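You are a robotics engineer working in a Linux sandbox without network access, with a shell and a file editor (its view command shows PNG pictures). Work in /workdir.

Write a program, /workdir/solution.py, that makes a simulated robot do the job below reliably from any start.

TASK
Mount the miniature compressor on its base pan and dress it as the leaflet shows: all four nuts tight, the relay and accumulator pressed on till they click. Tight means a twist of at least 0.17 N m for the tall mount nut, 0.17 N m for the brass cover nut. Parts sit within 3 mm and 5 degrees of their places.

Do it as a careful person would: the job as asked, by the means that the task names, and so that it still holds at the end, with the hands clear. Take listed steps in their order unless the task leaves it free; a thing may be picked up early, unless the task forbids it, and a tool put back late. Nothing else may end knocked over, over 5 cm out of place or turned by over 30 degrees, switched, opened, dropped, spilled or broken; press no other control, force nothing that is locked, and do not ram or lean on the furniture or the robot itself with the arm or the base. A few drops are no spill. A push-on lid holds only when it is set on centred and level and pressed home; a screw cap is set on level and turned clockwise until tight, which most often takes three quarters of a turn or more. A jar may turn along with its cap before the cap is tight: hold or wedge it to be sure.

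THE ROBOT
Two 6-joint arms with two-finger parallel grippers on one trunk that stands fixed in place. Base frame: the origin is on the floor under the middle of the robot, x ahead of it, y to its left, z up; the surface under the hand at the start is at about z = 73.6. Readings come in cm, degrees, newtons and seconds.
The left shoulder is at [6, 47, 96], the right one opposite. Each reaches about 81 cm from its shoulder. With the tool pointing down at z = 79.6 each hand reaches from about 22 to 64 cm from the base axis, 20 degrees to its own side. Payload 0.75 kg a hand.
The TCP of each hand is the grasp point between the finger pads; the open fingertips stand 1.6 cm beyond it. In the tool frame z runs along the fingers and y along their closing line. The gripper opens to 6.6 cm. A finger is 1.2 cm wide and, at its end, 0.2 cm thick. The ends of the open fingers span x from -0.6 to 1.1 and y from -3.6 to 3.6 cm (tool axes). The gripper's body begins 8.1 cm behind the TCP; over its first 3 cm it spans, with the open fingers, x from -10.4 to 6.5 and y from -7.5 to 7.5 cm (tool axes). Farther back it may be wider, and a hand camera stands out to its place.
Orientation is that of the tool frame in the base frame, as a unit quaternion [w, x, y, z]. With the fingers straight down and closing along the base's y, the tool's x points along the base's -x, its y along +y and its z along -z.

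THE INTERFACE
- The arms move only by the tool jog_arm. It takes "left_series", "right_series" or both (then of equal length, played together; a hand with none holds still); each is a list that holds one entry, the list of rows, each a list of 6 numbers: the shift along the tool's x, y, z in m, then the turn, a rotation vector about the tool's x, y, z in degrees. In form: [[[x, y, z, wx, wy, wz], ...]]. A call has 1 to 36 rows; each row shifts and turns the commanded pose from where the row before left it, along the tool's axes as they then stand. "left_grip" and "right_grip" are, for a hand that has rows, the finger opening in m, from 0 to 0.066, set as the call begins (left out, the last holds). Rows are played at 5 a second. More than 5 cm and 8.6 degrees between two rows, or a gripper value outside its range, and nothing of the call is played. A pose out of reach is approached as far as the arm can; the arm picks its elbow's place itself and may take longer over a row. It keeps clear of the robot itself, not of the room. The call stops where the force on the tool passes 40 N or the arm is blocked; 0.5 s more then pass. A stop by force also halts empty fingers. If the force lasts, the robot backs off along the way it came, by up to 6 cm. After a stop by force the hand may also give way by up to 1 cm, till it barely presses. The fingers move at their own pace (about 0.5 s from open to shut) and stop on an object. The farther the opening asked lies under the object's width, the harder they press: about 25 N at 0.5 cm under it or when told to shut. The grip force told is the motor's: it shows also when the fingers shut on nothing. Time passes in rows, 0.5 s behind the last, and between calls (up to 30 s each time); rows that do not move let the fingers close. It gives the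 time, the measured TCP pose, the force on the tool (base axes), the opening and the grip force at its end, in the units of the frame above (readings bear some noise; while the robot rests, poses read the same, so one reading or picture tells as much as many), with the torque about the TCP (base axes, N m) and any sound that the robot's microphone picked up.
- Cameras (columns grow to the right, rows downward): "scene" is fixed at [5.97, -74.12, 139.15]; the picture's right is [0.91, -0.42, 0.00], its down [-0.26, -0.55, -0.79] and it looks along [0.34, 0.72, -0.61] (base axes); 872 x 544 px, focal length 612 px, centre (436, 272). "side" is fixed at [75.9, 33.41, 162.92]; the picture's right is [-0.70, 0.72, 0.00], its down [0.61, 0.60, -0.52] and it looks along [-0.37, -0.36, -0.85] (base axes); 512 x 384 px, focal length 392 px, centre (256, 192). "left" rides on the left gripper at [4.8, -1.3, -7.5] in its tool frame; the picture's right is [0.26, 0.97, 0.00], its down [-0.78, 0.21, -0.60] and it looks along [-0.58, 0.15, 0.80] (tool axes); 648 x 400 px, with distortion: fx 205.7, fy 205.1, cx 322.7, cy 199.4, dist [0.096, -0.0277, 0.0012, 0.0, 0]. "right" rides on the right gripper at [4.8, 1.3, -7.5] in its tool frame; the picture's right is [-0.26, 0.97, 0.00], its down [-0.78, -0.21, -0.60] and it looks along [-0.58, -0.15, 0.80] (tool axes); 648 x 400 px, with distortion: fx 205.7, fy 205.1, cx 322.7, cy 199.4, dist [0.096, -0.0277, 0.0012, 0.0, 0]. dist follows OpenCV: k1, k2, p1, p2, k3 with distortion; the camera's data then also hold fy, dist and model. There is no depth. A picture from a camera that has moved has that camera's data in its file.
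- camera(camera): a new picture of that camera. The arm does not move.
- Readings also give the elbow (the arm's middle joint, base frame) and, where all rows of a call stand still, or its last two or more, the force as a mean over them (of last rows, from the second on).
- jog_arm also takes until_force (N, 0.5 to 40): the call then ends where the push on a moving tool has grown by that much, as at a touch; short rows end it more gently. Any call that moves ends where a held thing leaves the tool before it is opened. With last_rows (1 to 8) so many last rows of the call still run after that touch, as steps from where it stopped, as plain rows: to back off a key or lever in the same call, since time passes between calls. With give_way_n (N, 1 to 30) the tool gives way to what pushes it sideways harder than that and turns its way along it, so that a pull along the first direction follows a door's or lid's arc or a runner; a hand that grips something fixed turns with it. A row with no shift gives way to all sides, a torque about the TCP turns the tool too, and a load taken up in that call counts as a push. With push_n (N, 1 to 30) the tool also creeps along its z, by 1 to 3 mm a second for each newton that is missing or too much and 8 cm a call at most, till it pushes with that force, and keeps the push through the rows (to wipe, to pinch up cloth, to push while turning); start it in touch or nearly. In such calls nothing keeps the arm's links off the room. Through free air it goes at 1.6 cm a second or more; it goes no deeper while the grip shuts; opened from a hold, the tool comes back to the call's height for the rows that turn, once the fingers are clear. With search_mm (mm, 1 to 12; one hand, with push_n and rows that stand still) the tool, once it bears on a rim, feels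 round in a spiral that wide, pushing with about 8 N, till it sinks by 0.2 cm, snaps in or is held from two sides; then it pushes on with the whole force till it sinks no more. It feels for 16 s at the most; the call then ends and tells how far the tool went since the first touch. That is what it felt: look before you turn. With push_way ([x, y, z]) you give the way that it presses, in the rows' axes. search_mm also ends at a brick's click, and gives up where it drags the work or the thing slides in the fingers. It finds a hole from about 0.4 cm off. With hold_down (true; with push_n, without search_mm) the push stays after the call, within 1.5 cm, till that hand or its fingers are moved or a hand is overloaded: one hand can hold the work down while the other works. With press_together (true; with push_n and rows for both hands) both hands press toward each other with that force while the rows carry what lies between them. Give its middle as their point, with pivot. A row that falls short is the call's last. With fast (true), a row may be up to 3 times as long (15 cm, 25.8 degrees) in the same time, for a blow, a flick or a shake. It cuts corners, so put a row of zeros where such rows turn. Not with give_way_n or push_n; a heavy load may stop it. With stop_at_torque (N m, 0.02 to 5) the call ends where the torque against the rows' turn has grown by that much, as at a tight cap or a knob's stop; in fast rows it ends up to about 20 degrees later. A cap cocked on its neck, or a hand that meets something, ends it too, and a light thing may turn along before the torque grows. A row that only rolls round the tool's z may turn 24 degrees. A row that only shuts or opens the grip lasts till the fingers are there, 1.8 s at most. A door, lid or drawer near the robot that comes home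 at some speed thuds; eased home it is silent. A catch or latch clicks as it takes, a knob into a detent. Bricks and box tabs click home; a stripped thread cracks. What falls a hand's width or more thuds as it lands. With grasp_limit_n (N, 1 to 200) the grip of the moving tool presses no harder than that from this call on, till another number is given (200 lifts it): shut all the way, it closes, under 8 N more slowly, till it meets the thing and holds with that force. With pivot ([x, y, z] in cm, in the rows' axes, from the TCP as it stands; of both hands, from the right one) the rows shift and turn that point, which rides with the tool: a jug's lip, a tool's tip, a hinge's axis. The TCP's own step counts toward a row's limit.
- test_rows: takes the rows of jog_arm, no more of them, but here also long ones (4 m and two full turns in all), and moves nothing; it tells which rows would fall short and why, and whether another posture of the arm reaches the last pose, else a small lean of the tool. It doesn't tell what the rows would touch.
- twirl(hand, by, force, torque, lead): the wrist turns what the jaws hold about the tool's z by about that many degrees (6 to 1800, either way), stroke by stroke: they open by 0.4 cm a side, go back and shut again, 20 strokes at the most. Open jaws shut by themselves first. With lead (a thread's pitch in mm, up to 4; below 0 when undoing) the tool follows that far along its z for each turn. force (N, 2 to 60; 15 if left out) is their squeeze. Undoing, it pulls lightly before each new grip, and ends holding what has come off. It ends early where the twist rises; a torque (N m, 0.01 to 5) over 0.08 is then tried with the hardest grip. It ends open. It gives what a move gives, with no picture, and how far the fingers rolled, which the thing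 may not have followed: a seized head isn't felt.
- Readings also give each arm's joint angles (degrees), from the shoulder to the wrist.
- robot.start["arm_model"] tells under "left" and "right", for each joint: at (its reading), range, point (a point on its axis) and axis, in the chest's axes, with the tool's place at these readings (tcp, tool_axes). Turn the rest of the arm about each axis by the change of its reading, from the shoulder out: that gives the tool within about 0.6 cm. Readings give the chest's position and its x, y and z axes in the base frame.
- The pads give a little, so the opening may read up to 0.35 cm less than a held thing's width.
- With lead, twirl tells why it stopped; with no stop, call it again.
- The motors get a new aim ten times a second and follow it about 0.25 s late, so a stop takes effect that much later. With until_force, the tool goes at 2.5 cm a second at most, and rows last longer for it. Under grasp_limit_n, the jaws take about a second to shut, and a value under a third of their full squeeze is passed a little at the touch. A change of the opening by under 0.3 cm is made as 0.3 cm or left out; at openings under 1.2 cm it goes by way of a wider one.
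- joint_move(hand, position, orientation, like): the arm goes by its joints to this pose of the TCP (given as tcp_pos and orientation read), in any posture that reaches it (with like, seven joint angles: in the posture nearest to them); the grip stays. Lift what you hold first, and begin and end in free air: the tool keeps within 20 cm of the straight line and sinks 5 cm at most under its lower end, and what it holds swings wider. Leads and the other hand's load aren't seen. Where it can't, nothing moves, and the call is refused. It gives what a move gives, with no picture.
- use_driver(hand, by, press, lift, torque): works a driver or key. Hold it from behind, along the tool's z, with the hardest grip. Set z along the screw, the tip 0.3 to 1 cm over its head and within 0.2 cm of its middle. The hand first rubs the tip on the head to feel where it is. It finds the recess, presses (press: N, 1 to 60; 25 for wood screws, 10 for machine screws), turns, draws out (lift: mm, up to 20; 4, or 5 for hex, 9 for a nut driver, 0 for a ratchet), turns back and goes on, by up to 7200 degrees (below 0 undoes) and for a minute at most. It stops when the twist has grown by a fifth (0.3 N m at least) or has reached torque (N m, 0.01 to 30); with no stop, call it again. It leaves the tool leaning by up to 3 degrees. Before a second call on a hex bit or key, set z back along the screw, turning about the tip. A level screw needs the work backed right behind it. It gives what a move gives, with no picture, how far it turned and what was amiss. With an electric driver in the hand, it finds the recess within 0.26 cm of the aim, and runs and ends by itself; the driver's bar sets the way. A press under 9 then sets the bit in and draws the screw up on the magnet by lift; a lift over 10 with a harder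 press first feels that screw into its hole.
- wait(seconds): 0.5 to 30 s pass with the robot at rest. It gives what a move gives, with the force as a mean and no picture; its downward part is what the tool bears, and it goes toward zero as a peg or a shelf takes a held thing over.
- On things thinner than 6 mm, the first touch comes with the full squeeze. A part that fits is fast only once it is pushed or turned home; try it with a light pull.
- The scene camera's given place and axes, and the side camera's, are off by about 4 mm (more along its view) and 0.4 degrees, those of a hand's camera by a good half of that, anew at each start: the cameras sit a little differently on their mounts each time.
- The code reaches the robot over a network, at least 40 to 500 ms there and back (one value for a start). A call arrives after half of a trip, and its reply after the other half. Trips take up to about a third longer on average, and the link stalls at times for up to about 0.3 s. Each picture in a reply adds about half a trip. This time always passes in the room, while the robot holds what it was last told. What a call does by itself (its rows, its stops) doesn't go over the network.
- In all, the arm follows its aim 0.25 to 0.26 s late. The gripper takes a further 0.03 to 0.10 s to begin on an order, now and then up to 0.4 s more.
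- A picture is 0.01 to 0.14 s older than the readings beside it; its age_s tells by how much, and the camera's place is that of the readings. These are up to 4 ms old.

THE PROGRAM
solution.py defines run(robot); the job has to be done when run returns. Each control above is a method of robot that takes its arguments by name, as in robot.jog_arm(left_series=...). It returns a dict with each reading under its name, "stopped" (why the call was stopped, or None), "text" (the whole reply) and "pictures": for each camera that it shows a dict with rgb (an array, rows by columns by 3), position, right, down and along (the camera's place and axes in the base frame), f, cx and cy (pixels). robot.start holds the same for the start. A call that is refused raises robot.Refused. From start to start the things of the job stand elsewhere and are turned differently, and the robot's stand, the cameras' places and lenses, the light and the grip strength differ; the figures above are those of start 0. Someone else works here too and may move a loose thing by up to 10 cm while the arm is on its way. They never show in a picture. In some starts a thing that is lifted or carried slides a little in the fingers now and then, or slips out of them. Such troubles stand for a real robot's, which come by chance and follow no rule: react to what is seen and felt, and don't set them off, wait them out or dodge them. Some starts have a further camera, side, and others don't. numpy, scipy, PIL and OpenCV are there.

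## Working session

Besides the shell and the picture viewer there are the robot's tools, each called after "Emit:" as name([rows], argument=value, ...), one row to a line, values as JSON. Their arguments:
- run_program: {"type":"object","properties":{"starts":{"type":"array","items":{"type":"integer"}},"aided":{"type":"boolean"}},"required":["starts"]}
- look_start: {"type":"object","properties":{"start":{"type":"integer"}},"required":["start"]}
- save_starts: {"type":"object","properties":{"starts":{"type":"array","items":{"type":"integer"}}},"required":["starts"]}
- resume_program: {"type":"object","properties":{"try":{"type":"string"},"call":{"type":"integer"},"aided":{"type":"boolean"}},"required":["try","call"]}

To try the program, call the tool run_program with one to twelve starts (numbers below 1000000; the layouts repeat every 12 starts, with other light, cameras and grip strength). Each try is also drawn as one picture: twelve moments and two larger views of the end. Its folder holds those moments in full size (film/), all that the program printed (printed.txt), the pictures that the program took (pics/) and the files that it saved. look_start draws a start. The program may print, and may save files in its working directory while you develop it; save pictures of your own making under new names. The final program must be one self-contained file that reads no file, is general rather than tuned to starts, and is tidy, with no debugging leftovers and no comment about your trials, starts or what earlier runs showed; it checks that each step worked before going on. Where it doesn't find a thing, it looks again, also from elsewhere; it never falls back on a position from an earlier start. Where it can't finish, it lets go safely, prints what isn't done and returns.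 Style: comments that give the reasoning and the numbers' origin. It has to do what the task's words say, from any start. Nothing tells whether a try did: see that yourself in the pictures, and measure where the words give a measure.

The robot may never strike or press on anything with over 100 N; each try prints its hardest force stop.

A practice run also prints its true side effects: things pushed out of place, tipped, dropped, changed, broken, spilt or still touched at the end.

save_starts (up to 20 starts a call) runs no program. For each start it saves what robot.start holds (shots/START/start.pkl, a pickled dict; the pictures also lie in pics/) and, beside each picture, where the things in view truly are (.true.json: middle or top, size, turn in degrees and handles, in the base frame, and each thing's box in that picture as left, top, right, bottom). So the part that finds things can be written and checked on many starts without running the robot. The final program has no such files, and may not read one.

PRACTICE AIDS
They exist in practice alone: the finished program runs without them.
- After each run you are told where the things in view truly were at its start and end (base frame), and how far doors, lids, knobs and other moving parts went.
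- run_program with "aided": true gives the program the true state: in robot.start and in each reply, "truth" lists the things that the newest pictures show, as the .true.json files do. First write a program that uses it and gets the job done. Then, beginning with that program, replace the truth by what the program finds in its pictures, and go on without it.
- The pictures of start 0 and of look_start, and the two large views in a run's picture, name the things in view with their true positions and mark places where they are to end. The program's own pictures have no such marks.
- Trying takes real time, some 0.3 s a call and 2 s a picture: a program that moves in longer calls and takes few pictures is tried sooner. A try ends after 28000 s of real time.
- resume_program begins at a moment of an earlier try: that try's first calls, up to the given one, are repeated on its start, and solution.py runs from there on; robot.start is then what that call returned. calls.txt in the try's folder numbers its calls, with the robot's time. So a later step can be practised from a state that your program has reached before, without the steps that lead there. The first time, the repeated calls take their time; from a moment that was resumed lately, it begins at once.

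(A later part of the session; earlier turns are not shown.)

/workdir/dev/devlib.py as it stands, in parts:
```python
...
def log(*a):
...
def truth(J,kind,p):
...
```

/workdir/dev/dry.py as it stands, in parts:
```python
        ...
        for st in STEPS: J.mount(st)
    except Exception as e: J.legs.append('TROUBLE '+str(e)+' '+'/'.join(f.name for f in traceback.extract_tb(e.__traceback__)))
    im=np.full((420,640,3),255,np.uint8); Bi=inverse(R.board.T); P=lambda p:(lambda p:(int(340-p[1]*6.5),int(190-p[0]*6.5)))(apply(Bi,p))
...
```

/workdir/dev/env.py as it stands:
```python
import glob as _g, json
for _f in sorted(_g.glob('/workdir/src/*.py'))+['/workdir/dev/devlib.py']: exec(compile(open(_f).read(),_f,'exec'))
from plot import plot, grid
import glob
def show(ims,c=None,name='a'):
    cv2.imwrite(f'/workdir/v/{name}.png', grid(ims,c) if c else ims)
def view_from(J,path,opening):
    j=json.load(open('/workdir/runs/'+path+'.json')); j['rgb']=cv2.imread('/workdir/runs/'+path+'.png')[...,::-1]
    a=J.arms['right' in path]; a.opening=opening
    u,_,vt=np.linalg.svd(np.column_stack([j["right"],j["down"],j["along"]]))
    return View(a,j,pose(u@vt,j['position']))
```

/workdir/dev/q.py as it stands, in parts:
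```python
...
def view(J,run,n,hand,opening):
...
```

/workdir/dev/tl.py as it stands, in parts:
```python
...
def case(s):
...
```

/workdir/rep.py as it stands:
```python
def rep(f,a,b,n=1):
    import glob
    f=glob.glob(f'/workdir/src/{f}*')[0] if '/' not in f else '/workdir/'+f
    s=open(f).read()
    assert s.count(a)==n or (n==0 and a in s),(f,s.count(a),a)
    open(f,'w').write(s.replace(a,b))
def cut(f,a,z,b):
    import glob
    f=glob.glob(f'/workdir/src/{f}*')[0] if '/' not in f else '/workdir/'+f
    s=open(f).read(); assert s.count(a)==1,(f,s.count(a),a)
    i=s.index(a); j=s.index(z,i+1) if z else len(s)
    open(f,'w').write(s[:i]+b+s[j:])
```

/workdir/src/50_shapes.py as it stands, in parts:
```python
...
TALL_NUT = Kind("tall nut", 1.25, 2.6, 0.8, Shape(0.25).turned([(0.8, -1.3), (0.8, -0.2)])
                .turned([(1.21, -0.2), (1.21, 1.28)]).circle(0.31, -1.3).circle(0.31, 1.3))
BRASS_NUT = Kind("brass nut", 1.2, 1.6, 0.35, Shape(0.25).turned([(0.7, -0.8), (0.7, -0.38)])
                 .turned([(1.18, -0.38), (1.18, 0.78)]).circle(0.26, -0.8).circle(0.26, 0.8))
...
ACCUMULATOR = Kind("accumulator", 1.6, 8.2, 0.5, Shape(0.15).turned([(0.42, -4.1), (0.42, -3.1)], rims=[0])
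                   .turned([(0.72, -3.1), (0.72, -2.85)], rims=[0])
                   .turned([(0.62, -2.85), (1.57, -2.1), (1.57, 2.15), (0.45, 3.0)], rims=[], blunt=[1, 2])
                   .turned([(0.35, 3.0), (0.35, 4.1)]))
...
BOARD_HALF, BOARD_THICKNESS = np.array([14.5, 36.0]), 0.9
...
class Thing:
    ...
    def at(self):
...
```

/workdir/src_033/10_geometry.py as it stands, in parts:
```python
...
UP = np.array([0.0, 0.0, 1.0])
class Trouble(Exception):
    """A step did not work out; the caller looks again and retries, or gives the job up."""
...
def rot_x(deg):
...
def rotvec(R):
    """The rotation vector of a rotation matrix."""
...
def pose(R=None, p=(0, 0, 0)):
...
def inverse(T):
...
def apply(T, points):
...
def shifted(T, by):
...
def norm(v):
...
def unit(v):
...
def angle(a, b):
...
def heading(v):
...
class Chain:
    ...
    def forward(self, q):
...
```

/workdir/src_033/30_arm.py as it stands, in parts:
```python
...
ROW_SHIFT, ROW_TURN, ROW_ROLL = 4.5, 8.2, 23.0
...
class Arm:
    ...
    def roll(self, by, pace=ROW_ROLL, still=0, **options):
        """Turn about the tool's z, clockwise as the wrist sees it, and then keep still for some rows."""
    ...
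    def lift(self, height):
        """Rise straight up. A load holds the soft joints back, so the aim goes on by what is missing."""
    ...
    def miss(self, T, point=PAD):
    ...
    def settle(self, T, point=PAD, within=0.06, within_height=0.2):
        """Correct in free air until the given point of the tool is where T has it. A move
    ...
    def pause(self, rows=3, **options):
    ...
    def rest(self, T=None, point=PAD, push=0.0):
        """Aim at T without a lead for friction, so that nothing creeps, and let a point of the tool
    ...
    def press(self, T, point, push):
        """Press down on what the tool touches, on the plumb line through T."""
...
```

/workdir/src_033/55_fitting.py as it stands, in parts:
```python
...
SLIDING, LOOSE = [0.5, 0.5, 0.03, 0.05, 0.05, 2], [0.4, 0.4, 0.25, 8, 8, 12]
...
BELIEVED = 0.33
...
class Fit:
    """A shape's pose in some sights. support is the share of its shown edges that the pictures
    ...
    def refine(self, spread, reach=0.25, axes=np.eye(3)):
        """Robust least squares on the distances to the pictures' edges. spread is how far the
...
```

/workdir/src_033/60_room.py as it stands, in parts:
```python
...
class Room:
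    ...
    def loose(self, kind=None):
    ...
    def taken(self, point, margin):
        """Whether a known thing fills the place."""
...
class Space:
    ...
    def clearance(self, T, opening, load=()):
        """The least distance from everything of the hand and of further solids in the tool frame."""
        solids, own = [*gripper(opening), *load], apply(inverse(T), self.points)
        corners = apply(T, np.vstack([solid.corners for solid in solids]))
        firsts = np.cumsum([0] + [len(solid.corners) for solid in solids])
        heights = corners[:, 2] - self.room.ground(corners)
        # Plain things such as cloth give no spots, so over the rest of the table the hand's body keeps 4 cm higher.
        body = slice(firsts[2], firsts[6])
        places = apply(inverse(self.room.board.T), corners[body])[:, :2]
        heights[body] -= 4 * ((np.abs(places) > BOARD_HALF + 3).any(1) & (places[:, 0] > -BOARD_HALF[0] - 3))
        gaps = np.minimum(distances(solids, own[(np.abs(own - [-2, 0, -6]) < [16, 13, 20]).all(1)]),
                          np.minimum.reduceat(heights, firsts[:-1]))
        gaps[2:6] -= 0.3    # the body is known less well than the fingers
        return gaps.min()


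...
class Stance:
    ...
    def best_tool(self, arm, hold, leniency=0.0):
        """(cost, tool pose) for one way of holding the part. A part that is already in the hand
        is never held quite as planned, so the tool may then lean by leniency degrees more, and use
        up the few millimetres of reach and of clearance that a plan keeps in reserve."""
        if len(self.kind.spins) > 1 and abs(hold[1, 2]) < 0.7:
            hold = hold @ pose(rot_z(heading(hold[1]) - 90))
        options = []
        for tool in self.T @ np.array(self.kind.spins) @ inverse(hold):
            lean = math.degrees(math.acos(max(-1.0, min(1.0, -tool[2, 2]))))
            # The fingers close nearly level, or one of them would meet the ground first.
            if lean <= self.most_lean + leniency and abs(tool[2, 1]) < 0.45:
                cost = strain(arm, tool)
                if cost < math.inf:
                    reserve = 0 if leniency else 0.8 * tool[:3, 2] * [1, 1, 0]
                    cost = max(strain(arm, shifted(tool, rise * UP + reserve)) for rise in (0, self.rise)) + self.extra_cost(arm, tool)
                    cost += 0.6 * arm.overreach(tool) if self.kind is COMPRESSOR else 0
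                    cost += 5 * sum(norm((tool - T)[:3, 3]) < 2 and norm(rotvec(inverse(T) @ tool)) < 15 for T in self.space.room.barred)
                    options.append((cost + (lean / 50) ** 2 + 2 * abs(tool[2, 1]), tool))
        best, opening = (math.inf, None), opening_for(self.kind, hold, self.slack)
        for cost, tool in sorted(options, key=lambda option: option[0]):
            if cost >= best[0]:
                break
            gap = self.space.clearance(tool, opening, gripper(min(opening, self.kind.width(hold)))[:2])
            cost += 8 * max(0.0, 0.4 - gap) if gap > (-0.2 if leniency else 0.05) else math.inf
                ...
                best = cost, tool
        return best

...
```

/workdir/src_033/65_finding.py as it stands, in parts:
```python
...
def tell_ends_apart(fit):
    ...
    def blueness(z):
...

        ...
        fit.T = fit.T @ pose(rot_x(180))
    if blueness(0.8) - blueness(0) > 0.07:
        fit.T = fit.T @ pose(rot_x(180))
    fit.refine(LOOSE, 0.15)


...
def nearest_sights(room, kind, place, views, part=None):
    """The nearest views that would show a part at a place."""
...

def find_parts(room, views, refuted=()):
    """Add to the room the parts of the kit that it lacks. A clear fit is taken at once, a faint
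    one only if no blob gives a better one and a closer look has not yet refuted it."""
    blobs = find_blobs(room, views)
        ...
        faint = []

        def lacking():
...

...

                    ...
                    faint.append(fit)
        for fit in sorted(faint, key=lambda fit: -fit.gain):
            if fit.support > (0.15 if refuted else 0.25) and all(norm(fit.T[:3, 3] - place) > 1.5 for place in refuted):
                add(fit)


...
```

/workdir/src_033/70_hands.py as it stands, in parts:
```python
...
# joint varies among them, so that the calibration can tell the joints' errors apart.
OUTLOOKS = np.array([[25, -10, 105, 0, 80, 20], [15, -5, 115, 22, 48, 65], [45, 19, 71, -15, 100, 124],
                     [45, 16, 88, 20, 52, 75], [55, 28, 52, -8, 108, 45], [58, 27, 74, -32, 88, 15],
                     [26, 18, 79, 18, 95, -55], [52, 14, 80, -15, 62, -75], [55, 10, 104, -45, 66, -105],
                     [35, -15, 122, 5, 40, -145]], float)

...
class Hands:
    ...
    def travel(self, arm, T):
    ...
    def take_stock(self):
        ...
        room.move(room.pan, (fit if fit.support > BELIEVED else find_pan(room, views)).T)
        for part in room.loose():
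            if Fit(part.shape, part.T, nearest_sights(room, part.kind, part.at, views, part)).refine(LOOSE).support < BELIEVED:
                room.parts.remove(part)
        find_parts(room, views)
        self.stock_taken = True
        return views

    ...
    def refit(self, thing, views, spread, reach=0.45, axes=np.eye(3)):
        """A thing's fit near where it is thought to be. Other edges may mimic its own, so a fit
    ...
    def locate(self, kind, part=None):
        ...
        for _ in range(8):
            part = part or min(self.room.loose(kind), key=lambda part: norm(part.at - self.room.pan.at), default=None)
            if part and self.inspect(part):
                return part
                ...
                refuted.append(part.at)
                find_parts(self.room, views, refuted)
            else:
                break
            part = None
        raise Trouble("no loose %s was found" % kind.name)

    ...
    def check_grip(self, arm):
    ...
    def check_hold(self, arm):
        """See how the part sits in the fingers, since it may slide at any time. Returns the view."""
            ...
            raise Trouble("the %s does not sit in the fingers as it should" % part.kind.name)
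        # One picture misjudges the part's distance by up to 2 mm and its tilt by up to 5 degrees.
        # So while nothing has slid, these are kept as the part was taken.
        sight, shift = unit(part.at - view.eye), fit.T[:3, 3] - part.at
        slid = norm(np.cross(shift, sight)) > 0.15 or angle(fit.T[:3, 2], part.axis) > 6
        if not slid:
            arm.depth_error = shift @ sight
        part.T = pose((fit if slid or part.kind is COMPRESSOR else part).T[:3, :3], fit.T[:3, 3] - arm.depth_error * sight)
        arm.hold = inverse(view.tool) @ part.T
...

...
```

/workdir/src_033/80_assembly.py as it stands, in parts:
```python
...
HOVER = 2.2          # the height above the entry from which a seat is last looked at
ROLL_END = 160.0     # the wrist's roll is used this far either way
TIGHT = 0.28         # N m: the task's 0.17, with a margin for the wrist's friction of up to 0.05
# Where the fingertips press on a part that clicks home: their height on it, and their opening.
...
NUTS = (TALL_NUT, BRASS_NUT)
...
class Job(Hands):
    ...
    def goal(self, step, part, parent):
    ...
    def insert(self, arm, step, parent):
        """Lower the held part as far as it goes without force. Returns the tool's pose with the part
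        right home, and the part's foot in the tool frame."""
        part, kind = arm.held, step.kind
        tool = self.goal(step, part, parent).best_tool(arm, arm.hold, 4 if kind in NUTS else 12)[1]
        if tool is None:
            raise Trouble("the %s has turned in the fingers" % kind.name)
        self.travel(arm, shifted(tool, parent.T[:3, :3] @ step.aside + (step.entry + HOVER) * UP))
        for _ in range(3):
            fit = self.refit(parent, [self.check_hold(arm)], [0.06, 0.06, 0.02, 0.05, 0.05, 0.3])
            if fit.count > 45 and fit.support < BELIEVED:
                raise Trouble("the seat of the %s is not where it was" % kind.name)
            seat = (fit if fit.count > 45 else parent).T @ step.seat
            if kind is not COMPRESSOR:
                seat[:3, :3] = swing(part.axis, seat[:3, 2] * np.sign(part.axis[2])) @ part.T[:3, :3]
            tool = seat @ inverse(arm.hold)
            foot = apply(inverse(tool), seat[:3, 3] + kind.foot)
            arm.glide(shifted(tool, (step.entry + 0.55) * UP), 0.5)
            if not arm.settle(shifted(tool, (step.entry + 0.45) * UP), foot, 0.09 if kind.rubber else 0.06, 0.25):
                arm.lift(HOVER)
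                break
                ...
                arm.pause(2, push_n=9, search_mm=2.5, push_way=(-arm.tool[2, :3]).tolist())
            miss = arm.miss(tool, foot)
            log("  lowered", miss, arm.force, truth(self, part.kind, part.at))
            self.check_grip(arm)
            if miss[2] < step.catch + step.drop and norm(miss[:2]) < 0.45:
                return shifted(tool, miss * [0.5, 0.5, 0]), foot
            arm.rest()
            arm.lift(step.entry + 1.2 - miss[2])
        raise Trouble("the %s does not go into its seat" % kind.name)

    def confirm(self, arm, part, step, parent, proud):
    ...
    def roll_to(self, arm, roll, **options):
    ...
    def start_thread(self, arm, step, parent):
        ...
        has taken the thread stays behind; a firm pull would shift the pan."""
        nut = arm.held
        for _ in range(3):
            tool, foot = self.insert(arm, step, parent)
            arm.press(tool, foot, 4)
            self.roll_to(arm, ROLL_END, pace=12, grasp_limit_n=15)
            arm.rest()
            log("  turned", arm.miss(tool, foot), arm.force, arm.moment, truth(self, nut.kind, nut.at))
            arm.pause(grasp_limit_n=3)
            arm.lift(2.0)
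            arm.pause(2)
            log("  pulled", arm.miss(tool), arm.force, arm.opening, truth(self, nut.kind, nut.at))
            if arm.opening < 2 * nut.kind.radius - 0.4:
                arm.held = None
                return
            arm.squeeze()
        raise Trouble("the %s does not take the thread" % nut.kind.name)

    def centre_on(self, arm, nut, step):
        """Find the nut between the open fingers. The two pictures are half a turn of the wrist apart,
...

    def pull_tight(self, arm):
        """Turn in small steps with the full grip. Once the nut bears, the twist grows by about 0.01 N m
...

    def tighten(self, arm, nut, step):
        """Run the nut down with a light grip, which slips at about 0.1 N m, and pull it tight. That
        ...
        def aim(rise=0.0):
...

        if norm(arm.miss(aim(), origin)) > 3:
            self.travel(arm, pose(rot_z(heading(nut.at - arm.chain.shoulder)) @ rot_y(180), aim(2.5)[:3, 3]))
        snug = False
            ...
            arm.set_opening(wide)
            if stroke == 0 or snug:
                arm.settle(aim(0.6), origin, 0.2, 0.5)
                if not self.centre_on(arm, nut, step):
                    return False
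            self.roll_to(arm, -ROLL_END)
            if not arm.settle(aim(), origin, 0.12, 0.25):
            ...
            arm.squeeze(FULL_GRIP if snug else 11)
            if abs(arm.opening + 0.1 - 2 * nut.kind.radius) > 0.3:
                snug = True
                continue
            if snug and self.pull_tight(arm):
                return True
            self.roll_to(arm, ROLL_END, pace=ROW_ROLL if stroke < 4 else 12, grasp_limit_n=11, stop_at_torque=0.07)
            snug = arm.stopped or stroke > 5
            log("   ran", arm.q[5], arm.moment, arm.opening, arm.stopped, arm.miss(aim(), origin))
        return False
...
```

View /workdir/v/a.png

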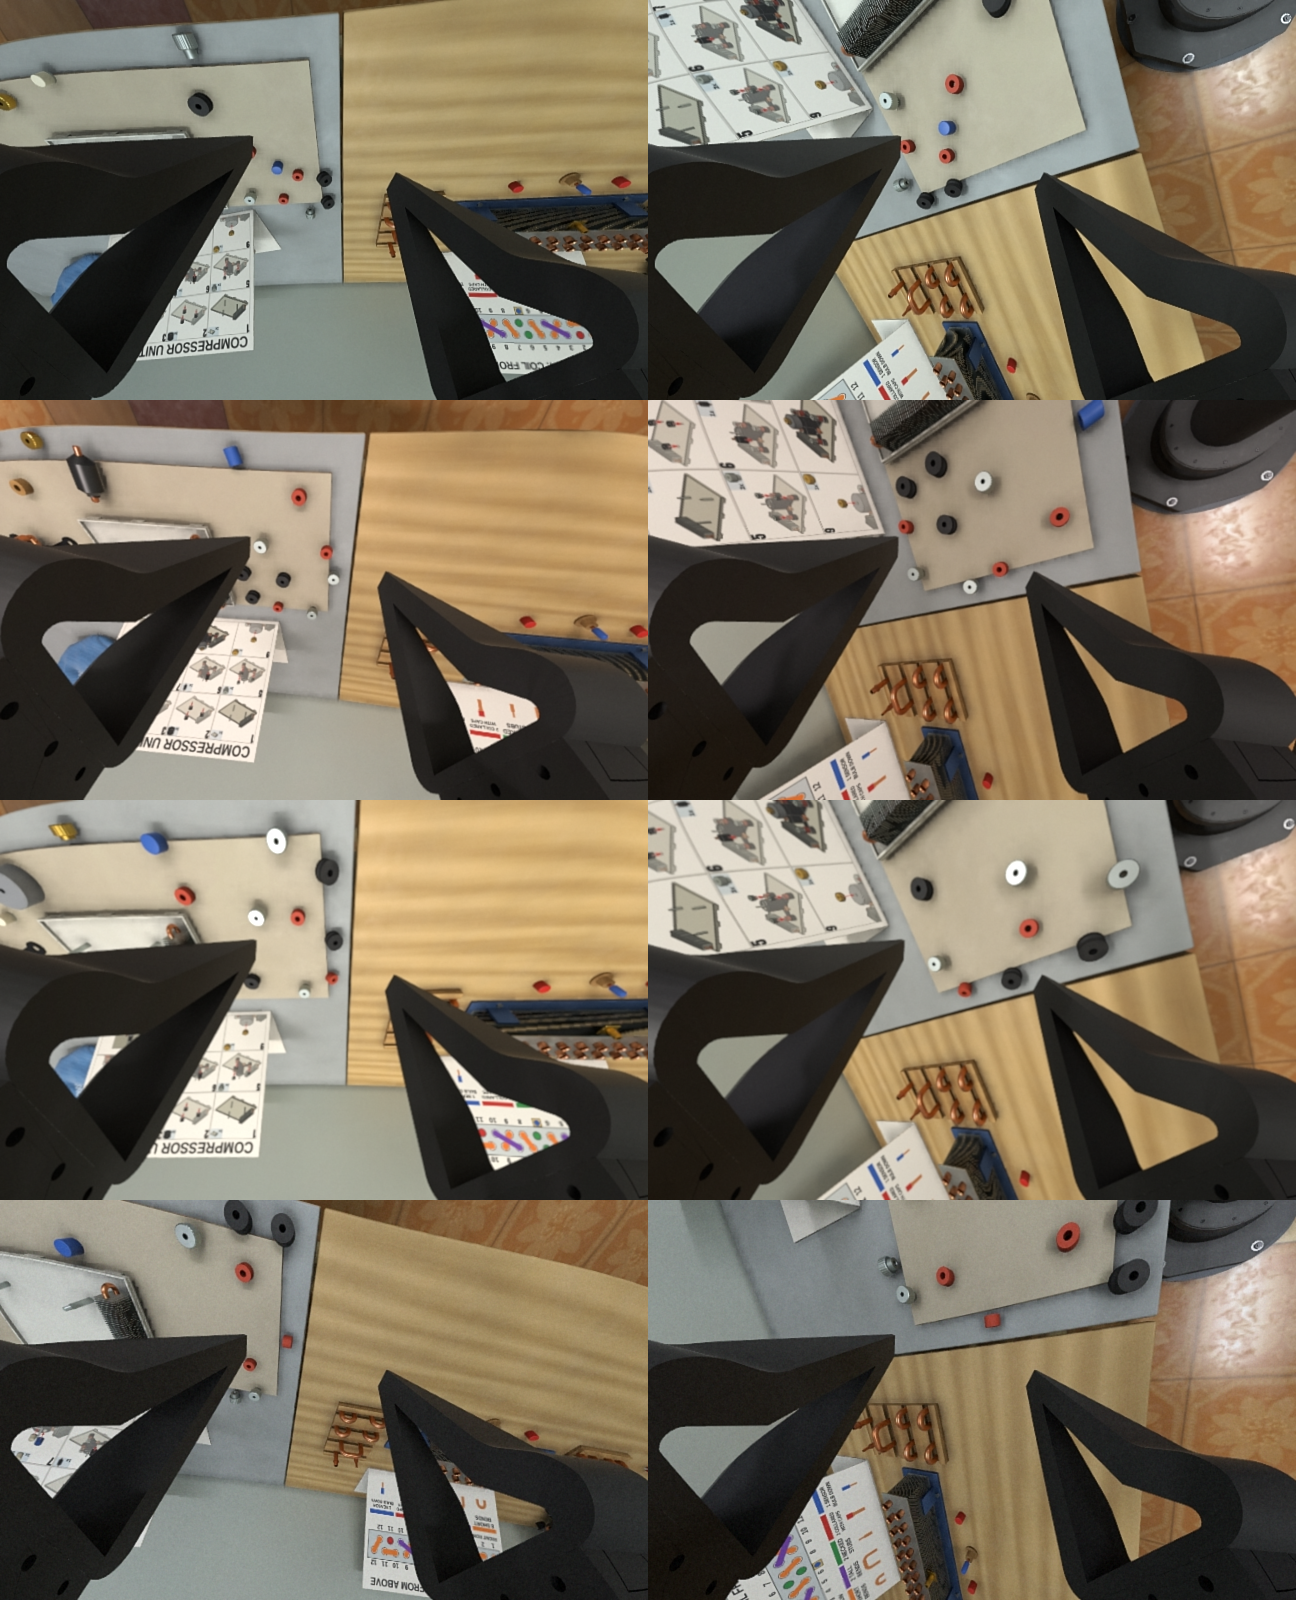

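```bash
cd /workdir && cat > /tmp/e.py <<'EOF'
from rep import *
# C
rep('60','''        heights[body] -= 4 * ((np.abs(places) > BOARD_HALF + 3).any(1) & (places[:, 0] > -BOARD_HALF[0] - 3))
''','''        beyond = np.minimum((np.abs(places) - BOARD_HALF).max(1) - 2, places[:, 0] + BOARD_HALF[0] + 4)
        heights[body] -= np.clip(1.5 * beyond, 0, 4)
''')
rep('60','''                    cost += 5 * sum(norm((tool - T)[:3, 3]) < 2 and norm(rotvec(inverse(T) @ tool)) < 15 for T in self.space.room.barred)
''','''                    cost += 5 * sum(norm((tool - T)[:3, 3]) < self.kind.standoff + 2 and norm(rotvec(inverse(T) @ tool)) < 15
                                    for T in self.space.room.barred)
''')
# F
rep('65','''    if blueness(0.8) - blueness(0) > 0.07:
        fit.T = fit.T @ pose(rot_x(180))
    fit.refine(LOOSE, 0.15)
''','''    if blueness(0.8) - blueness(0) > 0.07:
        fit.T = fit.T @ pose(rot_x(180))
''')
rep('70','''        # One picture misjudges the part's distance by up to 2 mm and its tilt by up to 5 degrees.
        # So while nothing has slid, these are kept as the part was taken.
        sight, shift = unit(part.at - view.eye), fit.T[:3, 3] - part.at
        slid = norm(np.cross(shift, sight)) > 0.15 or angle(fit.T[:3, 2], part.axis) > 6
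        if not slid:
            arm.depth_error = shift @ sight
''','''        # One picture misjudges the part's distance by up to 1.5 mm, and its tilt by up to 5 degrees
        # (a long part's by 2). So while nothing has slid, these are kept as the part was taken.
        sight, shift = unit(part.at - view.eye), fit.T[:3, 3] - part.at
        slid = norm(np.cross(shift, sight)) > 0.15 or angle(fit.T[:3, 2], part.axis) > (6 if part.kind.height < 4 else 2.5)
        if not slid:
            arm.depth_error = np.clip(shift @ sight, -0.15, 0.15)
''')
# D
rep('70','''OUTLOOKS = np.array([[25, -10, 105, 0, 80, 20], [15, -5, 115, 22, 48, 65], [45, 19, 71, -15, 100, 124],
                     [45, 16, 88, 20, 52, 75], [55, 28, 52, -8, 108, 45], [58, 27, 74, -32, 88, 15],
                     [26, 18, 79, 18, 95, -55], [52, 14, 80, -15, 62, -75], [55, 10, 104, -45, 66, -105],
                     [35, -15, 122, 5, 40, -145]], float)''','''OUTLOOKS = np.array([[-6, -8, 108, 10, 62, -25], [4, 14, 80, -8, 78, 5], [25, -10, 105, 0, 80, 20],
                     [15, -5, 115, 22, 48, 65], [45, 19, 71, -15, 100, 124], [45, 16, 88, 20, 52, 75],
                     [55, 28, 52, -8, 108, 45], [58, 27, 74, -32, 88, 15], [26, 18, 79, 18, 95, -55],
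                     [52, 14, 80, -15, 62, -75], [55, 10, 104, -45, 66, -105], [35, -15, 122, 5, 40, -145]], float)''')
rep('70','''        for part in room.loose():
            if Fit(part.shape, part.T, nearest_sights(room, part.kind, part.at, views, part)).refine(LOOSE).support < BELIEVED:
                room.parts.remove(part)
        find_parts(room, views)
''','''        doubted = [part for part in room.loose() if Fit(part.shape, part.T, nearest_sights(room, part.kind, part.at, views, part))
                   .refine(LOOSE).support < BELIEVED]
        room.parts = [part for part in room.parts if part not in doubted]
        find_parts(room, views, doubted=doubted)
''')
rep('65','''def find_parts(room, views, refuted=()):
    """Add to the room the parts of the kit that it lacks. A clear fit is taken at once, a faint
    one only if no blob gives a better one and a closer look has not yet refuted it."""''','''def find_parts(room, views, doubted=(), refuted=()):
    """Add to the room the parts of the kit that it lacks. A clear fit is taken at once. Next come the
    doubted parts, which these views merely fail to show where they last were, and last the faint
    fits at places that a closer look has not yet refuted."""''')
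rep('65','''        for fit in sorted(faint, key=lambda fit: -fit.gain):
''','''        room.parts += [part for part in doubted if part.kind is kind and not room.taken(apply(part.T, kind.middle), 0)][:lacking()]
        for fit in sorted(faint, key=lambda fit: -fit.gain):
''')
rep('70','''            part = part or min(self.room.loose(kind), key=lambda part: norm(part.at - self.room.pan.at), default=None)
''','''            if part not in self.room.parts:
                part = min(self.room.loose(kind), key=lambda part: norm(part.at - self.room.pan.at), default=None)
''')
rep('70','''                find_parts(self.room, views, refuted)
            else:
                break
            part = None
''','''                find_parts(self.room, views, refuted=refuted)
            else:
                break
''')
# A, B
rep('80','''        part, kind = arm.held, step.kind
        tool = self.goal(step, part, parent).best_tool(arm, arm.hold, 4 if kind in NUTS else 12)[1]
        if tool is None:
            raise Trouble("the %s has turned in the fingers" % kind.name)
        self.travel(arm, shifted(tool, parent.T[:3, :3] @ step.aside + (step.entry + HOVER) * UP))
        for _ in range(3):
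            fit = self.refit(parent, [self.check_hold(arm)], [0.06, 0.06, 0.02, 0.05, 0.05, 0.3])
            if fit.count > 45 and fit.support < BELIEVED:
                raise Trouble("the seat of the %s is not where it was" % kind.name)
            seat = (fit if fit.count > 45 else parent).T @ step.seat
''','''        part, kind = arm.held, step.kind

        def planned_tool():
            tool = self.goal(step, part, parent).best_tool(arm, arm.hold, 4 if kind in NUTS else 12)[1]
            if tool is None or (kind in NUTS and abs(arm.hold[0, 3]) > 0.27):
                raise Trouble("the %s has slid in the fingers" % kind.name)
            return tool

        self.travel(arm, shifted(planned_tool(), parent.T[:3, :3] @ step.aside + (step.entry + HOVER) * UP))
        for _ in range(3):
            fit = self.refit(parent, [self.check_hold(arm)], [0.06, 0.06, 0.02, 0.05, 0.05, 0.3])
            planned_tool()
            seen = fit.count > 45 and kind is not BRASS_NUT    # by then the cover hides the compressor
            if seen and fit.support < BELIEVED:
                raise Trouble("the seat of the %s is not where it was" % kind.name)
            seat = (fit if seen else parent).T @ step.seat
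''')
rep('80','''            miss = arm.miss(tool, foot)
            log("  lowered", miss, arm.force, truth(self, part.kind, part.at))
            self.check_grip(arm)
            if miss[2] < step.catch + step.drop and norm(miss[:2]) < 0.45:
''','''            miss = arm.miss(tool, foot)
            log("  lowered", miss, arm.force, truth(self, part.kind, part.at))
            self.check_grip(arm)
            if kind is ACCUMULATOR:
                # It is held far from its foot, so a rim may have levered it aside.
                self.check_hold(arm)
            askew = angle((tool @ arm.hold)[:3, 2], seat[:3, 2]) > 7 and not kind.rubber
            if miss[2] < step.catch + step.drop and norm(miss[:2]) < 0.45 and not askew:
''')
cut('80','''        nut = arm.held
        for _ in range(3):
            tool, foot = self.insert''','    def centre_on','''        nut = arm.held
        tool, foot = self.insert(arm, step, parent)
        arm.press(tool, foot, 4)
        self.roll_to(arm, ROLL_END, pace=12, grasp_limit_n=15)
        arm.rest()
        log("  turned", arm.miss(tool, foot), arm.force, arm.moment, truth(self, nut.kind, nut.at))
        arm.pause(grasp_limit_n=3)
        arm.lift(2.0)
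        arm.pause(2)
        log("  pulled", arm.miss(tool), arm.force, arm.opening, truth(self, nut.kind, nut.at))
        if arm.opening > 2 * nut.kind.radius - 0.4:
            arm.pause(grasp_limit_n=7)
            raise Trouble("the %s does not take the thread" % nut.kind.name)
        arm.held = None

''')
# G
cut('80','    def pull_tight','    def tighten','''    def pull_tight(self, arm, grips):
        """Turn in small steps with the full grip, as long as that holds. Once the nut bears, the twist
        grows by about 0.01 N m a degree. Returns whether the nut is tight."""
        twists, best = [0.0, 0.0], 0.0
        while grips() and len(twists) < (37 if max(twists) > 0.1 else 10):
            arm.roll(2.0, still=3)
            twists.append(-arm.moment @ arm.chain.forward(arm.q)[:3, 2])
            best = max(best, np.mean(twists[-3:]))
            log("   twist", truth(self, TALL_NUT if arm.tool[2, 3] < self.room.board.at[2] + 11 else BRASS_NUT, arm.tool[:3, 3]), arm.q[5], arm.opening, arm.moment, twists[-1])
            # A strong grip is used for some more margin; a weak one slips before that.
            if best > TIGHT + 0.04 or (best > TIGHT and twists[-1] < 0.7 * best):
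                break
        return best > TIGHT

''')
rep('80','''TIGHT = 0.28         # N m: the task's 0.17, with a margin for the wrist's friction of up to 0.05''','''TIGHT = 0.245        # N m: the task's 0.17, and four times the scatter of a mean of three readings''')
rep('80','''        if norm(arm.miss(aim(), origin)) > 3:
''','''        def grips():
            return abs(arm.opening + 0.1 - 2 * nut.kind.radius) < 0.3 and norm(arm.miss(aim(), origin)[:2]) < 0.4

        if norm(arm.miss(aim(), origin)) > 3:
''')
rep('80','''            if stroke == 0 or snug:
                arm.settle(aim(0.6), origin, 0.2, 0.5)
                if not self.centre_on(arm, nut, step):
                    return False
''','''            if (stroke == 0 or snug) and not (arm.settle(aim(0.6), origin, 0.2, 0.5) and self.centre_on(arm, nut, step)):
                return False
''')
rep('80','''            if abs(arm.opening + 0.1 - 2 * nut.kind.radius) > 0.3:
                snug = True
                continue
            if snug and self.pull_tight(arm):
                return True
            self.roll_to(arm, ROLL_END, pace=ROW_ROLL if stroke < 4 else 12, grasp_limit_n=11, stop_at_torque=0.07)
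            snug = arm.stopped or stroke > 5
''','''            if snug and self.pull_tight(arm, grips):
                return True
            if grips():
                self.roll_to(arm, ROLL_END, pace=ROW_ROLL if stroke < 4 else 12, grasp_limit_n=11, stop_at_torque=0.07)
            snug = arm.stopped or stroke > 5 or not grips()
''')
EOF
PYTHONPATH=. python3 /tmp/e.py; ./mk; grep -h "twist" -B1 runs/033_start3[123]/log.txt | grep "^ *#" | awk '{print $2,$7,$8,$9,$(NF-1)}' | sed -n '20,75p' | tr '\n' ';'; cat dev/tl.py | head -30; grep -c . /tmp/cross1.txt; grep TROUBLE /tmp/cross1.txt | cut -c1-400
```

```text
699 [55.89, -16.74, 83.89] [310.0,;700 [55.91, -16.74, 83.88] [310.0,;701 [55.93, -16.74, 83.87] [300.0,;702 [55.96, -16.76, 83.83] [300.0,;703 [55.97, -16.76, 83.82] [300.0,;704 [55.97, -16.77, 83.82] [300.0,;705 [56.0, -16.79, 83.81] [300.0,;706 [55.99, -16.79, 83.82] [290.0,;707 [56.0, -16.79, 83.8] [290.0,;708 [56.0, -16.79, 83.8] [290.0,;709 [56.0, -16.81, 83.82] [290.0,;710 [56.0, -16.81, 83.81] [290.0,;711 [56.01, -16.82, 83.81] [280.0,;712 [55.95, -16.83, 83.83] [280.0,;713 [55.97, -16.83, 83.82] [280.0,;714 [55.97, -16.84, 83.82] [280.0,;715 [56.0, -16.84, 83.8] [280.0,;848 [46.98, -8.05, 83.65] [330.0,;849 [46.99, -8.05, 83.65] [330.0,;850 [46.95, -8.05, 83.66] [320.0,;851 [46.93, -8.07, 83.68] [320.0,;852 [46.93, -8.07, 83.68] [320.0,;853 [46.94, -8.06, 83.68] [320.0,;854 [46.94, -8.07, 83.69] [320.0,;855 [46.94, -8.06, 83.7] [310.0,;856 [46.95, -8.06, 83.7] [310.0,;857 [46.95, -8.06, 83.7] [310.0,;858 [46.95, -8.06, 83.7] [310.0,;859 [46.97, -8.06, 83.7] [310.0,;860 [46.99, -8.03, 83.68] [300.0,;861 [47.03, -8.03, 83.68] [300.0,;862 [47.03, -8.04, 83.68] [300.0,;863 [47.08, -8.05, 83.68] [300.0,;864 [47.1, -8.06, 83.68] [300.0,;865 [47.16, -8.08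, 83.68] [290.0,;866 [47.16, -8.1, 83.7] [290.0,;867 [47.19, -8.12, 83.7] [290.0,;868 [47.25, -8.17, 83.7] [290.0,;869 [47.3, -8.2, 83.7] [290.0,;870 [47.32, -8.21, 83.72] [280.0,;871 [47.32, -8.24, 83.73] [280.0,;872 [47.35, -8.26, 83.73] [280.0,;873 [47.36, -8.3, 83.71] [280.0,;874 [47.39, -8.33, 83.71] [280.0,;875 [47.41, -8.35, 83.71] [270.0,;876 [47.47, -8.43, 83.71] [270.0,;877 [47.48, -8.45, 83.71] [270.0,;878 [47.5, -8.5, 83.7] [270.0,;879 [47.55, -8.58, 83.71] [270.0,;880 [47.56, -8.62, 83.71] [260.0,;881 [47.55, -8.64, 83.71] [260.0,;882 [47.56, -8.68, 83.71] [260.0,;1015 [43.81, -20.12, 83.8] [330.0,;1016 [43.82, -20.12, 83.8] [330.0,;1017 [43.84, -20.12, 83.8] [330.0,;1018 [43.84, -20.12, 83.8] [320.0,;from env import *
import lay,env
NAMES={'mount nut':TALL_NUT,'rubber mount':MOUNT,'bush':BUSH,'relay':RELAY,'brass':BRASS_NUT,'protector':PROTECTOR,'terminal':COVER,'miniature':COMPRESSOR,'accum':ACCUMULATOR}
def case(s):
    arms,V,D=load_views(f'../runs/009_start{s}/views.pkl')
    R=Room(); B,P=pickle.load(open(f'bp{s}.pkl','rb')); R.board=Thing(BOARD,B); R.pan=Thing(PAN,P)
    S=list(lay.things(s).values())
    b=[t for t in S if 'board' in t['name']]; p=[t for t in S if 'base pan' in t['name']]
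    Rz=rot_z(heading(B[:3,0]))
    TB=pose(Rz,b[0]['centre'][:2]+[b[0]['foot_top_z'][0]+.9]) if b else pose(Rz,p[0]['centre'][:2]+[p[0]['foot_top_z'][0]])@pose(None,[-3.9,-1.5,0])
    T=[(k,apply(B@inverse(TB),t['handles'][0][:2]+[t['foot_top_z'][0]] if k is COMPRESSOR else t['centre']),t['tilt']) for t in S for n,k in NAMES.items() if n in t['name']]
    return arms,V,D['spots'],R,T
60
L3_4 cpu 31 legs 11 looks 44 [DRAW 1.6 r [-9. -7.  2.] lean0 0.8 asl12-> [ 2.1 -0.1] -1] mou:r20>20! mou:l10>10 mou:r20>20! mou:l47>20L mou:l50>40 mou:r20>20! com:r10>10OVER0.0! bus:l20>20 bus:r0>0! TROUBLE the fingers cannot get at the red bush <module>/mount/fetch/open_leg/make_room
L6_7 cpu 46 legs 16 looks 72 mou:l40>40 mou:r10>10! mou:l1>20 mou:r10>10! mou:l2>20 mou:r10>10! com:r20>20OVER0.6! bus:l20>20 bus:r0>0! bus:l10>10 bus:r10>10! bus:l9>10L bus:r50>40 bus:r10>10! nut:l40>40 TROUBLE the fingers cannot get at the tall nut <module>/mount/fetch/open_leg/make_room
L11_0 cpu 41 legs 24 looks 116 bra:r0>0 [DRAW 2.0 r [-5. -8.  4.] lean0 1.0 asl27-> [ 0.8 -5.9] 1] mou:r30>30! mou:l8>20! mou:l13>10 mou:r20>20! com:r10>10OVER0.0! bus:l0>0 bus:r20>20 bus:r0>0! bus:l20>20! bus:l0>0 bus:r20>20! nut:l10>10 nut:r20>20 nut:r0>0! nut:l3>0L nut:r40>50 nut:r0>0! nut:l10>10L nut:r40>50 nut:r0>0! acc:r15>0L TROUBLE there is no free way for the right hand <module>/mount/fet
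L11_4 cpu 32 legs 18 looks 72 [DRAW 2.0 r [-5. -8.  4.] lean0 1.0 asl12-> [ 3.1 -0.1] -1] mou:r20>20! mou:l20>20 mou:r20>20! mou:l34(4)>40 mou:r20>20! com:r10>10OVER0.0! bus:l20>20 bus:r0>0! bus:l40>40 bus:r10>10! bus:l20>20 bus:r10>10! nut:l50>50 nut:r0>0! nut:l47>40 nut:r0>0! TROUBLE the fingers cannot get at the tall nut <module>/mount/fetch/open_leg/make_room
L0_7 cpu 29 legs 14 looks 68 mou:l30>30 mou:r10>10! mou:l40>40 mou:r10>10! mou:l10>10 mou:r10>10! com:r20>20OVER0.5! bus:l30>30 bus:r0>0! bus:l30>30! bus:r10>10! nut:l10>10 nut:r0>0! TROUBLE the fingers cannot get at the tall nut <module>/mount/fetch/open_leg/make_room
L9_4 cpu 39 legs 14 looks 60 [DRAW 2.1 r [-5. -8.  4.] lean0 1.0 asl10-> [ 2.5 -0.3] -4] mou:r20>20! mou:l0>0 mou:r20>20! mou:l20>10 mou:r20>20! com:r10>10OVER0.0! bus:r10>10! bus:l20>20 bus:r10>10! bus:l30>30 bus:r10>10! nut:l40>40 TROUBLE the fingers cannot get at the tall nut <module>/mount/fetch/open_leg/make_room
L10_5 cpu 158 legs 22 looks 84 cov:r1>1 SLIDE[-6. -9.]0.4 com:r31(6)>30(4)OVER5.1 acc:r28>34L(3) acc:r43(3)>43L(3) acc:r43(3)>43L(3) acc:r43(3)>43L(3) acc:r43(3)>43L(3) acc:r43(3)>43L(3) acc:r43(3)>43L(3) acc:r43(3)>43L(3) acc:r43(3)>43L(3) acc:r43(3)>43L(3) acc:r43(3)>43L(3) acc:r43(3)>43L(3) acc:r43(3)>43L(3) acc:r43(3)>43L(3) acc:r43(3)>43L(3) acc:r43(3)>43L(3) acc:r43(3)>43L(3) acc:r43(3)>43L(
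L6_4 cpu 45 legs 21 looks 88 rel:r0>0 pro:r0>0 [DRAW 2.1 r [-5. -8.  4.] lean0 1.0 asl14-> [3.3 0.8] -2] mou:l40>40 mou:r20>20! mou:l11>10 mou:r20>20! mou:l2>20 mou:r20>20! com:r20>20OVER0.2! bus:l20>20 bus:r0>0! bus:l10>10 bus:r10>10! bus:l9>10L bus:r50>40 bus:r10>10! nut:l10>10 nut:r0>0! nut:l40>40 TROUBLE the fingers cannot get at the tall nut <module>/mount/fetch/open_leg/make_room
L9_7 cpu 37 legs 13 looks 60 mou:r20>20! mou:l10>10 mou:r10>10! mou:l10>20 mou:r0>0! com:r20>20OVER0.0! bus:r0>0! bus:l20>20 bus:r0>0! bus:l30>30 bus:r10>10! nut:l40>40 TROUBLE the fingers cannot get at the tall nut <module>/mount/fetch/open_leg/make_room
L1_4 cpu 26 legs 5 looks 20 acc:r1>0L [DRAW 2.0 r [-5. -8.  4.] lean0 1.0 asl12-> [ 3.1 -0. ] -1] mou:l30>30 mou:r20>20! TROUBLE the fingers cannot get at the rubber mount <module>/mount/fetch/open_leg/make_room
```

```bash
cd /workdir/dev && sed -i "s|except Exception as e: J.legs.append('TROUBLE '+str(e)|except Exception as e: J.legs.append(str([(p.kind.name,round(norm((p.at-J.nearer_arm(p.at).chain.shoulder)[:2]),1),round(angle(p.axis,UP))) for p in R.loose() if p.kind.name in str(e)])+'TROUBLE '+str(e)|" dry.py && cat env.py | head -20; (python3 dry.py 3:4 6:7 11:0 11:4 0:7 > /tmp/a.txt 2>&1 & python3 dry.py 9:4 6:4 9:7 1:4 > /tmp/b.txt 2>&1; wait); cat /tmp/a.txt /tmp/b.txt | sed 's/cpu.*\(.\{230\}\)$/\1/'
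```

```text
import glob as _g, json
for _f in sorted(_g.glob('/workdir/src/*.py'))+['/workdir/dev/devlib.py']: exec(compile(open(_f).read(),_f,'exec'))
from plot import plot, grid
import glob
def show(ims,c=None,name='a'):
    cv2.imwrite(f'/workdir/v/{name}.png', grid(ims,c) if c else ims)
def view_from(J,path,opening):
    j=json.load(open('/workdir/runs/'+path+'.json')); j['rgb']=cv2.imread('/workdir/runs/'+path+'.png')[...,::-1]
    a=J.arms['right' in path]; a.opening=opening
    u,_,vt=np.linalg.svd(np.column_stack([j["right"],j["down"],j["along"]]))
    return View(a,j,pose(u@vt,j['position']))
L3_4 u:l10>10 mou:r20>20! mou:l47>20L mou:l50>40 mou:r20>20! com:r10>10OVER0.0! bus:l20>20 bus:r0>0! [('red bush', 73.7, 35), ('red bush', 64.0, 90)]TROUBLE the fingers cannot get at the red bush <module>/mount/fetch/open_leg/make_room
L6_7 r0>0! bus:l10>10 bus:r10>10! bus:l9>10L bus:r50>40 bus:r10>10! nut:l40>40 [('tall nut', 74.9, 88), ('tall nut', 52.5, 0), ('tall nut', 48.8, 0)]TROUBLE the fingers cannot get at the tall nut <module>/mount/fetch/open_leg/make_room
L11_0  bus:l20>20! bus:l0>0 bus:r20>20! nut:l10>10 nut:r20>20 nut:r0>0! nut:l3>0L nut:r40>50 nut:r0>0! nut:l10>10L nut:r40>50 nut:r0>0! acc:r15>0L []TROUBLE there is no free way for the right hand <module>/mount/fetch/take/travel/way_to
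L11_4 10OVER0.0! bus:l20>20 bus:r0>0! bus:l40>40 bus:r10>10! bus:l20>20 bus:r10>10! nut:l50>50 nut:r0>0! nut:l47>40 nut:r0>0! [('tall nut', 74.7, 90)]TROUBLE the fingers cannot get at the tall nut <module>/mount/fetch/open_leg/make_room
L0_7 mou:r10>10! com:r20>20OVER0.5! bus:l30>30 bus:r0>0! bus:l30>30! bus:r10>10! nut:l10>10 nut:r0>0! [('tall nut', 54.3, 0), ('tall nut', 74.9, 88)]TROUBLE the fingers cannot get at the tall nut <module>/mount/fetch/open_leg/make_room
L9_4 R0.0! bus:r10>10! bus:l20>20 bus:r10>10! bus:l30>30 bus:r10>10! nut:l40>40 [('tall nut', 71.0, 0), ('tall nut', 72.9, 0), ('tall nut', 56.6, 0)]TROUBLE the fingers cannot get at the tall nut <module>/mount/fetch/open_leg/make_room
L6_4 s:r0>0! bus:l10>10 bus:r10>10! bus:l9>10L bus:r50>40 bus:r10>10! nut:l10>10 nut:r0>0! nut:l40>40 [('tall nut', 75.2, 88), ('tall nut', 52.5, 0)]TROUBLE the fingers cannot get at the tall nut <module>/mount/fetch/open_leg/make_room
L9_7 0OVER0.0! bus:r0>0! bus:l20>20 bus:r0>0! bus:l30>30 bus:r10>10! nut:l40>40 [('tall nut', 70.7, 0), ('tall nut', 72.4, 0), ('tall nut', 52.5, 0)]TROUBLE the fingers cannot get at the tall nut <module>/mount/fetch/open_leg/make_room
L1_4 0L [DRAW 2.0 r [-5. -8.  4.] lean0 1.0 asl12-> [ 3.1 -0. ] -1] mou:l30>30 mou:r20>20! [('rubber mount', 64.5, 0), ('rubber mount', 72.9, 0)]TROUBLE the fingers cannot get at the rubber mount <module>/mount/fetch/open_leg/make_room
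```

```bash
cd /workdir/dev && python3 - <<'EOF'
from tl import *
for s in range(12):
    arms,V,sp,R,T=case(s)
    print(s,R.board.at.round(1),round(heading(R.board.T[:3,0])),sorted([round(min(norm((p-a.chain.shoulder)[:2]) for a in arms),1) for k,p,t in T])[-5:])
ims=[cv2.imread(f'/workdir/v/dry{s}.png') for s in '3_4 6_7 11_0 11_4 9_4 1_4'.split()]
cv2.imwrite('/workdir/v/a.png',np.vstack([np.hstack(ims[i:i+2]) for i in range(0,6,2)]))
EOF
```

```text
0 [44.4 -4.1 74.5] 2 [50.2, 53.8, 54.5, 59.6, 60.7]
1 [56.9 -1.9 74.2] 11 [60.0, 60.2, 63.2, 63.7, 64.8]
2 [54.5 -8.  74.2] 7 [57.5, 58.5, 60.3, 61.7, 65.1]
3 [52.6 -8.4 73.8] 7 [53.2, 53.9, 61.0, 62.6, 64.4]
4 [ 47.3 -15.1  75.3] -13 [58.4, 60.0, 65.6, 69.1, 69.5]
5 [55.2 -1.5 75.7] 11 [54.4, 55.8, 56.1, 60.1, 62.0]
6 [ 46.  -11.2  74. ] -5 [54.0, 56.0, 62.2, 64.2, 67.2]
7 [ 46.4 -14.7  75.3] -15 [57.2, 59.4, 62.6, 67.5, 70.9]
8 [46.5 -4.3 74.2] -7 [54.5, 57.3, 62.5, 62.8, 62.9]
9 [43.1  2.3 75.3] 8 [48.0, 48.3, 52.1, 52.2, 53.5]
10 [45.9 -6.4 75.9] -12 [49.0, 50.0, 58.5, 60.0, 65.3]
11 [60.4  0.3 74.6] 14 [59.5, 62.0, 64.7, 64.8, 67.3]
```

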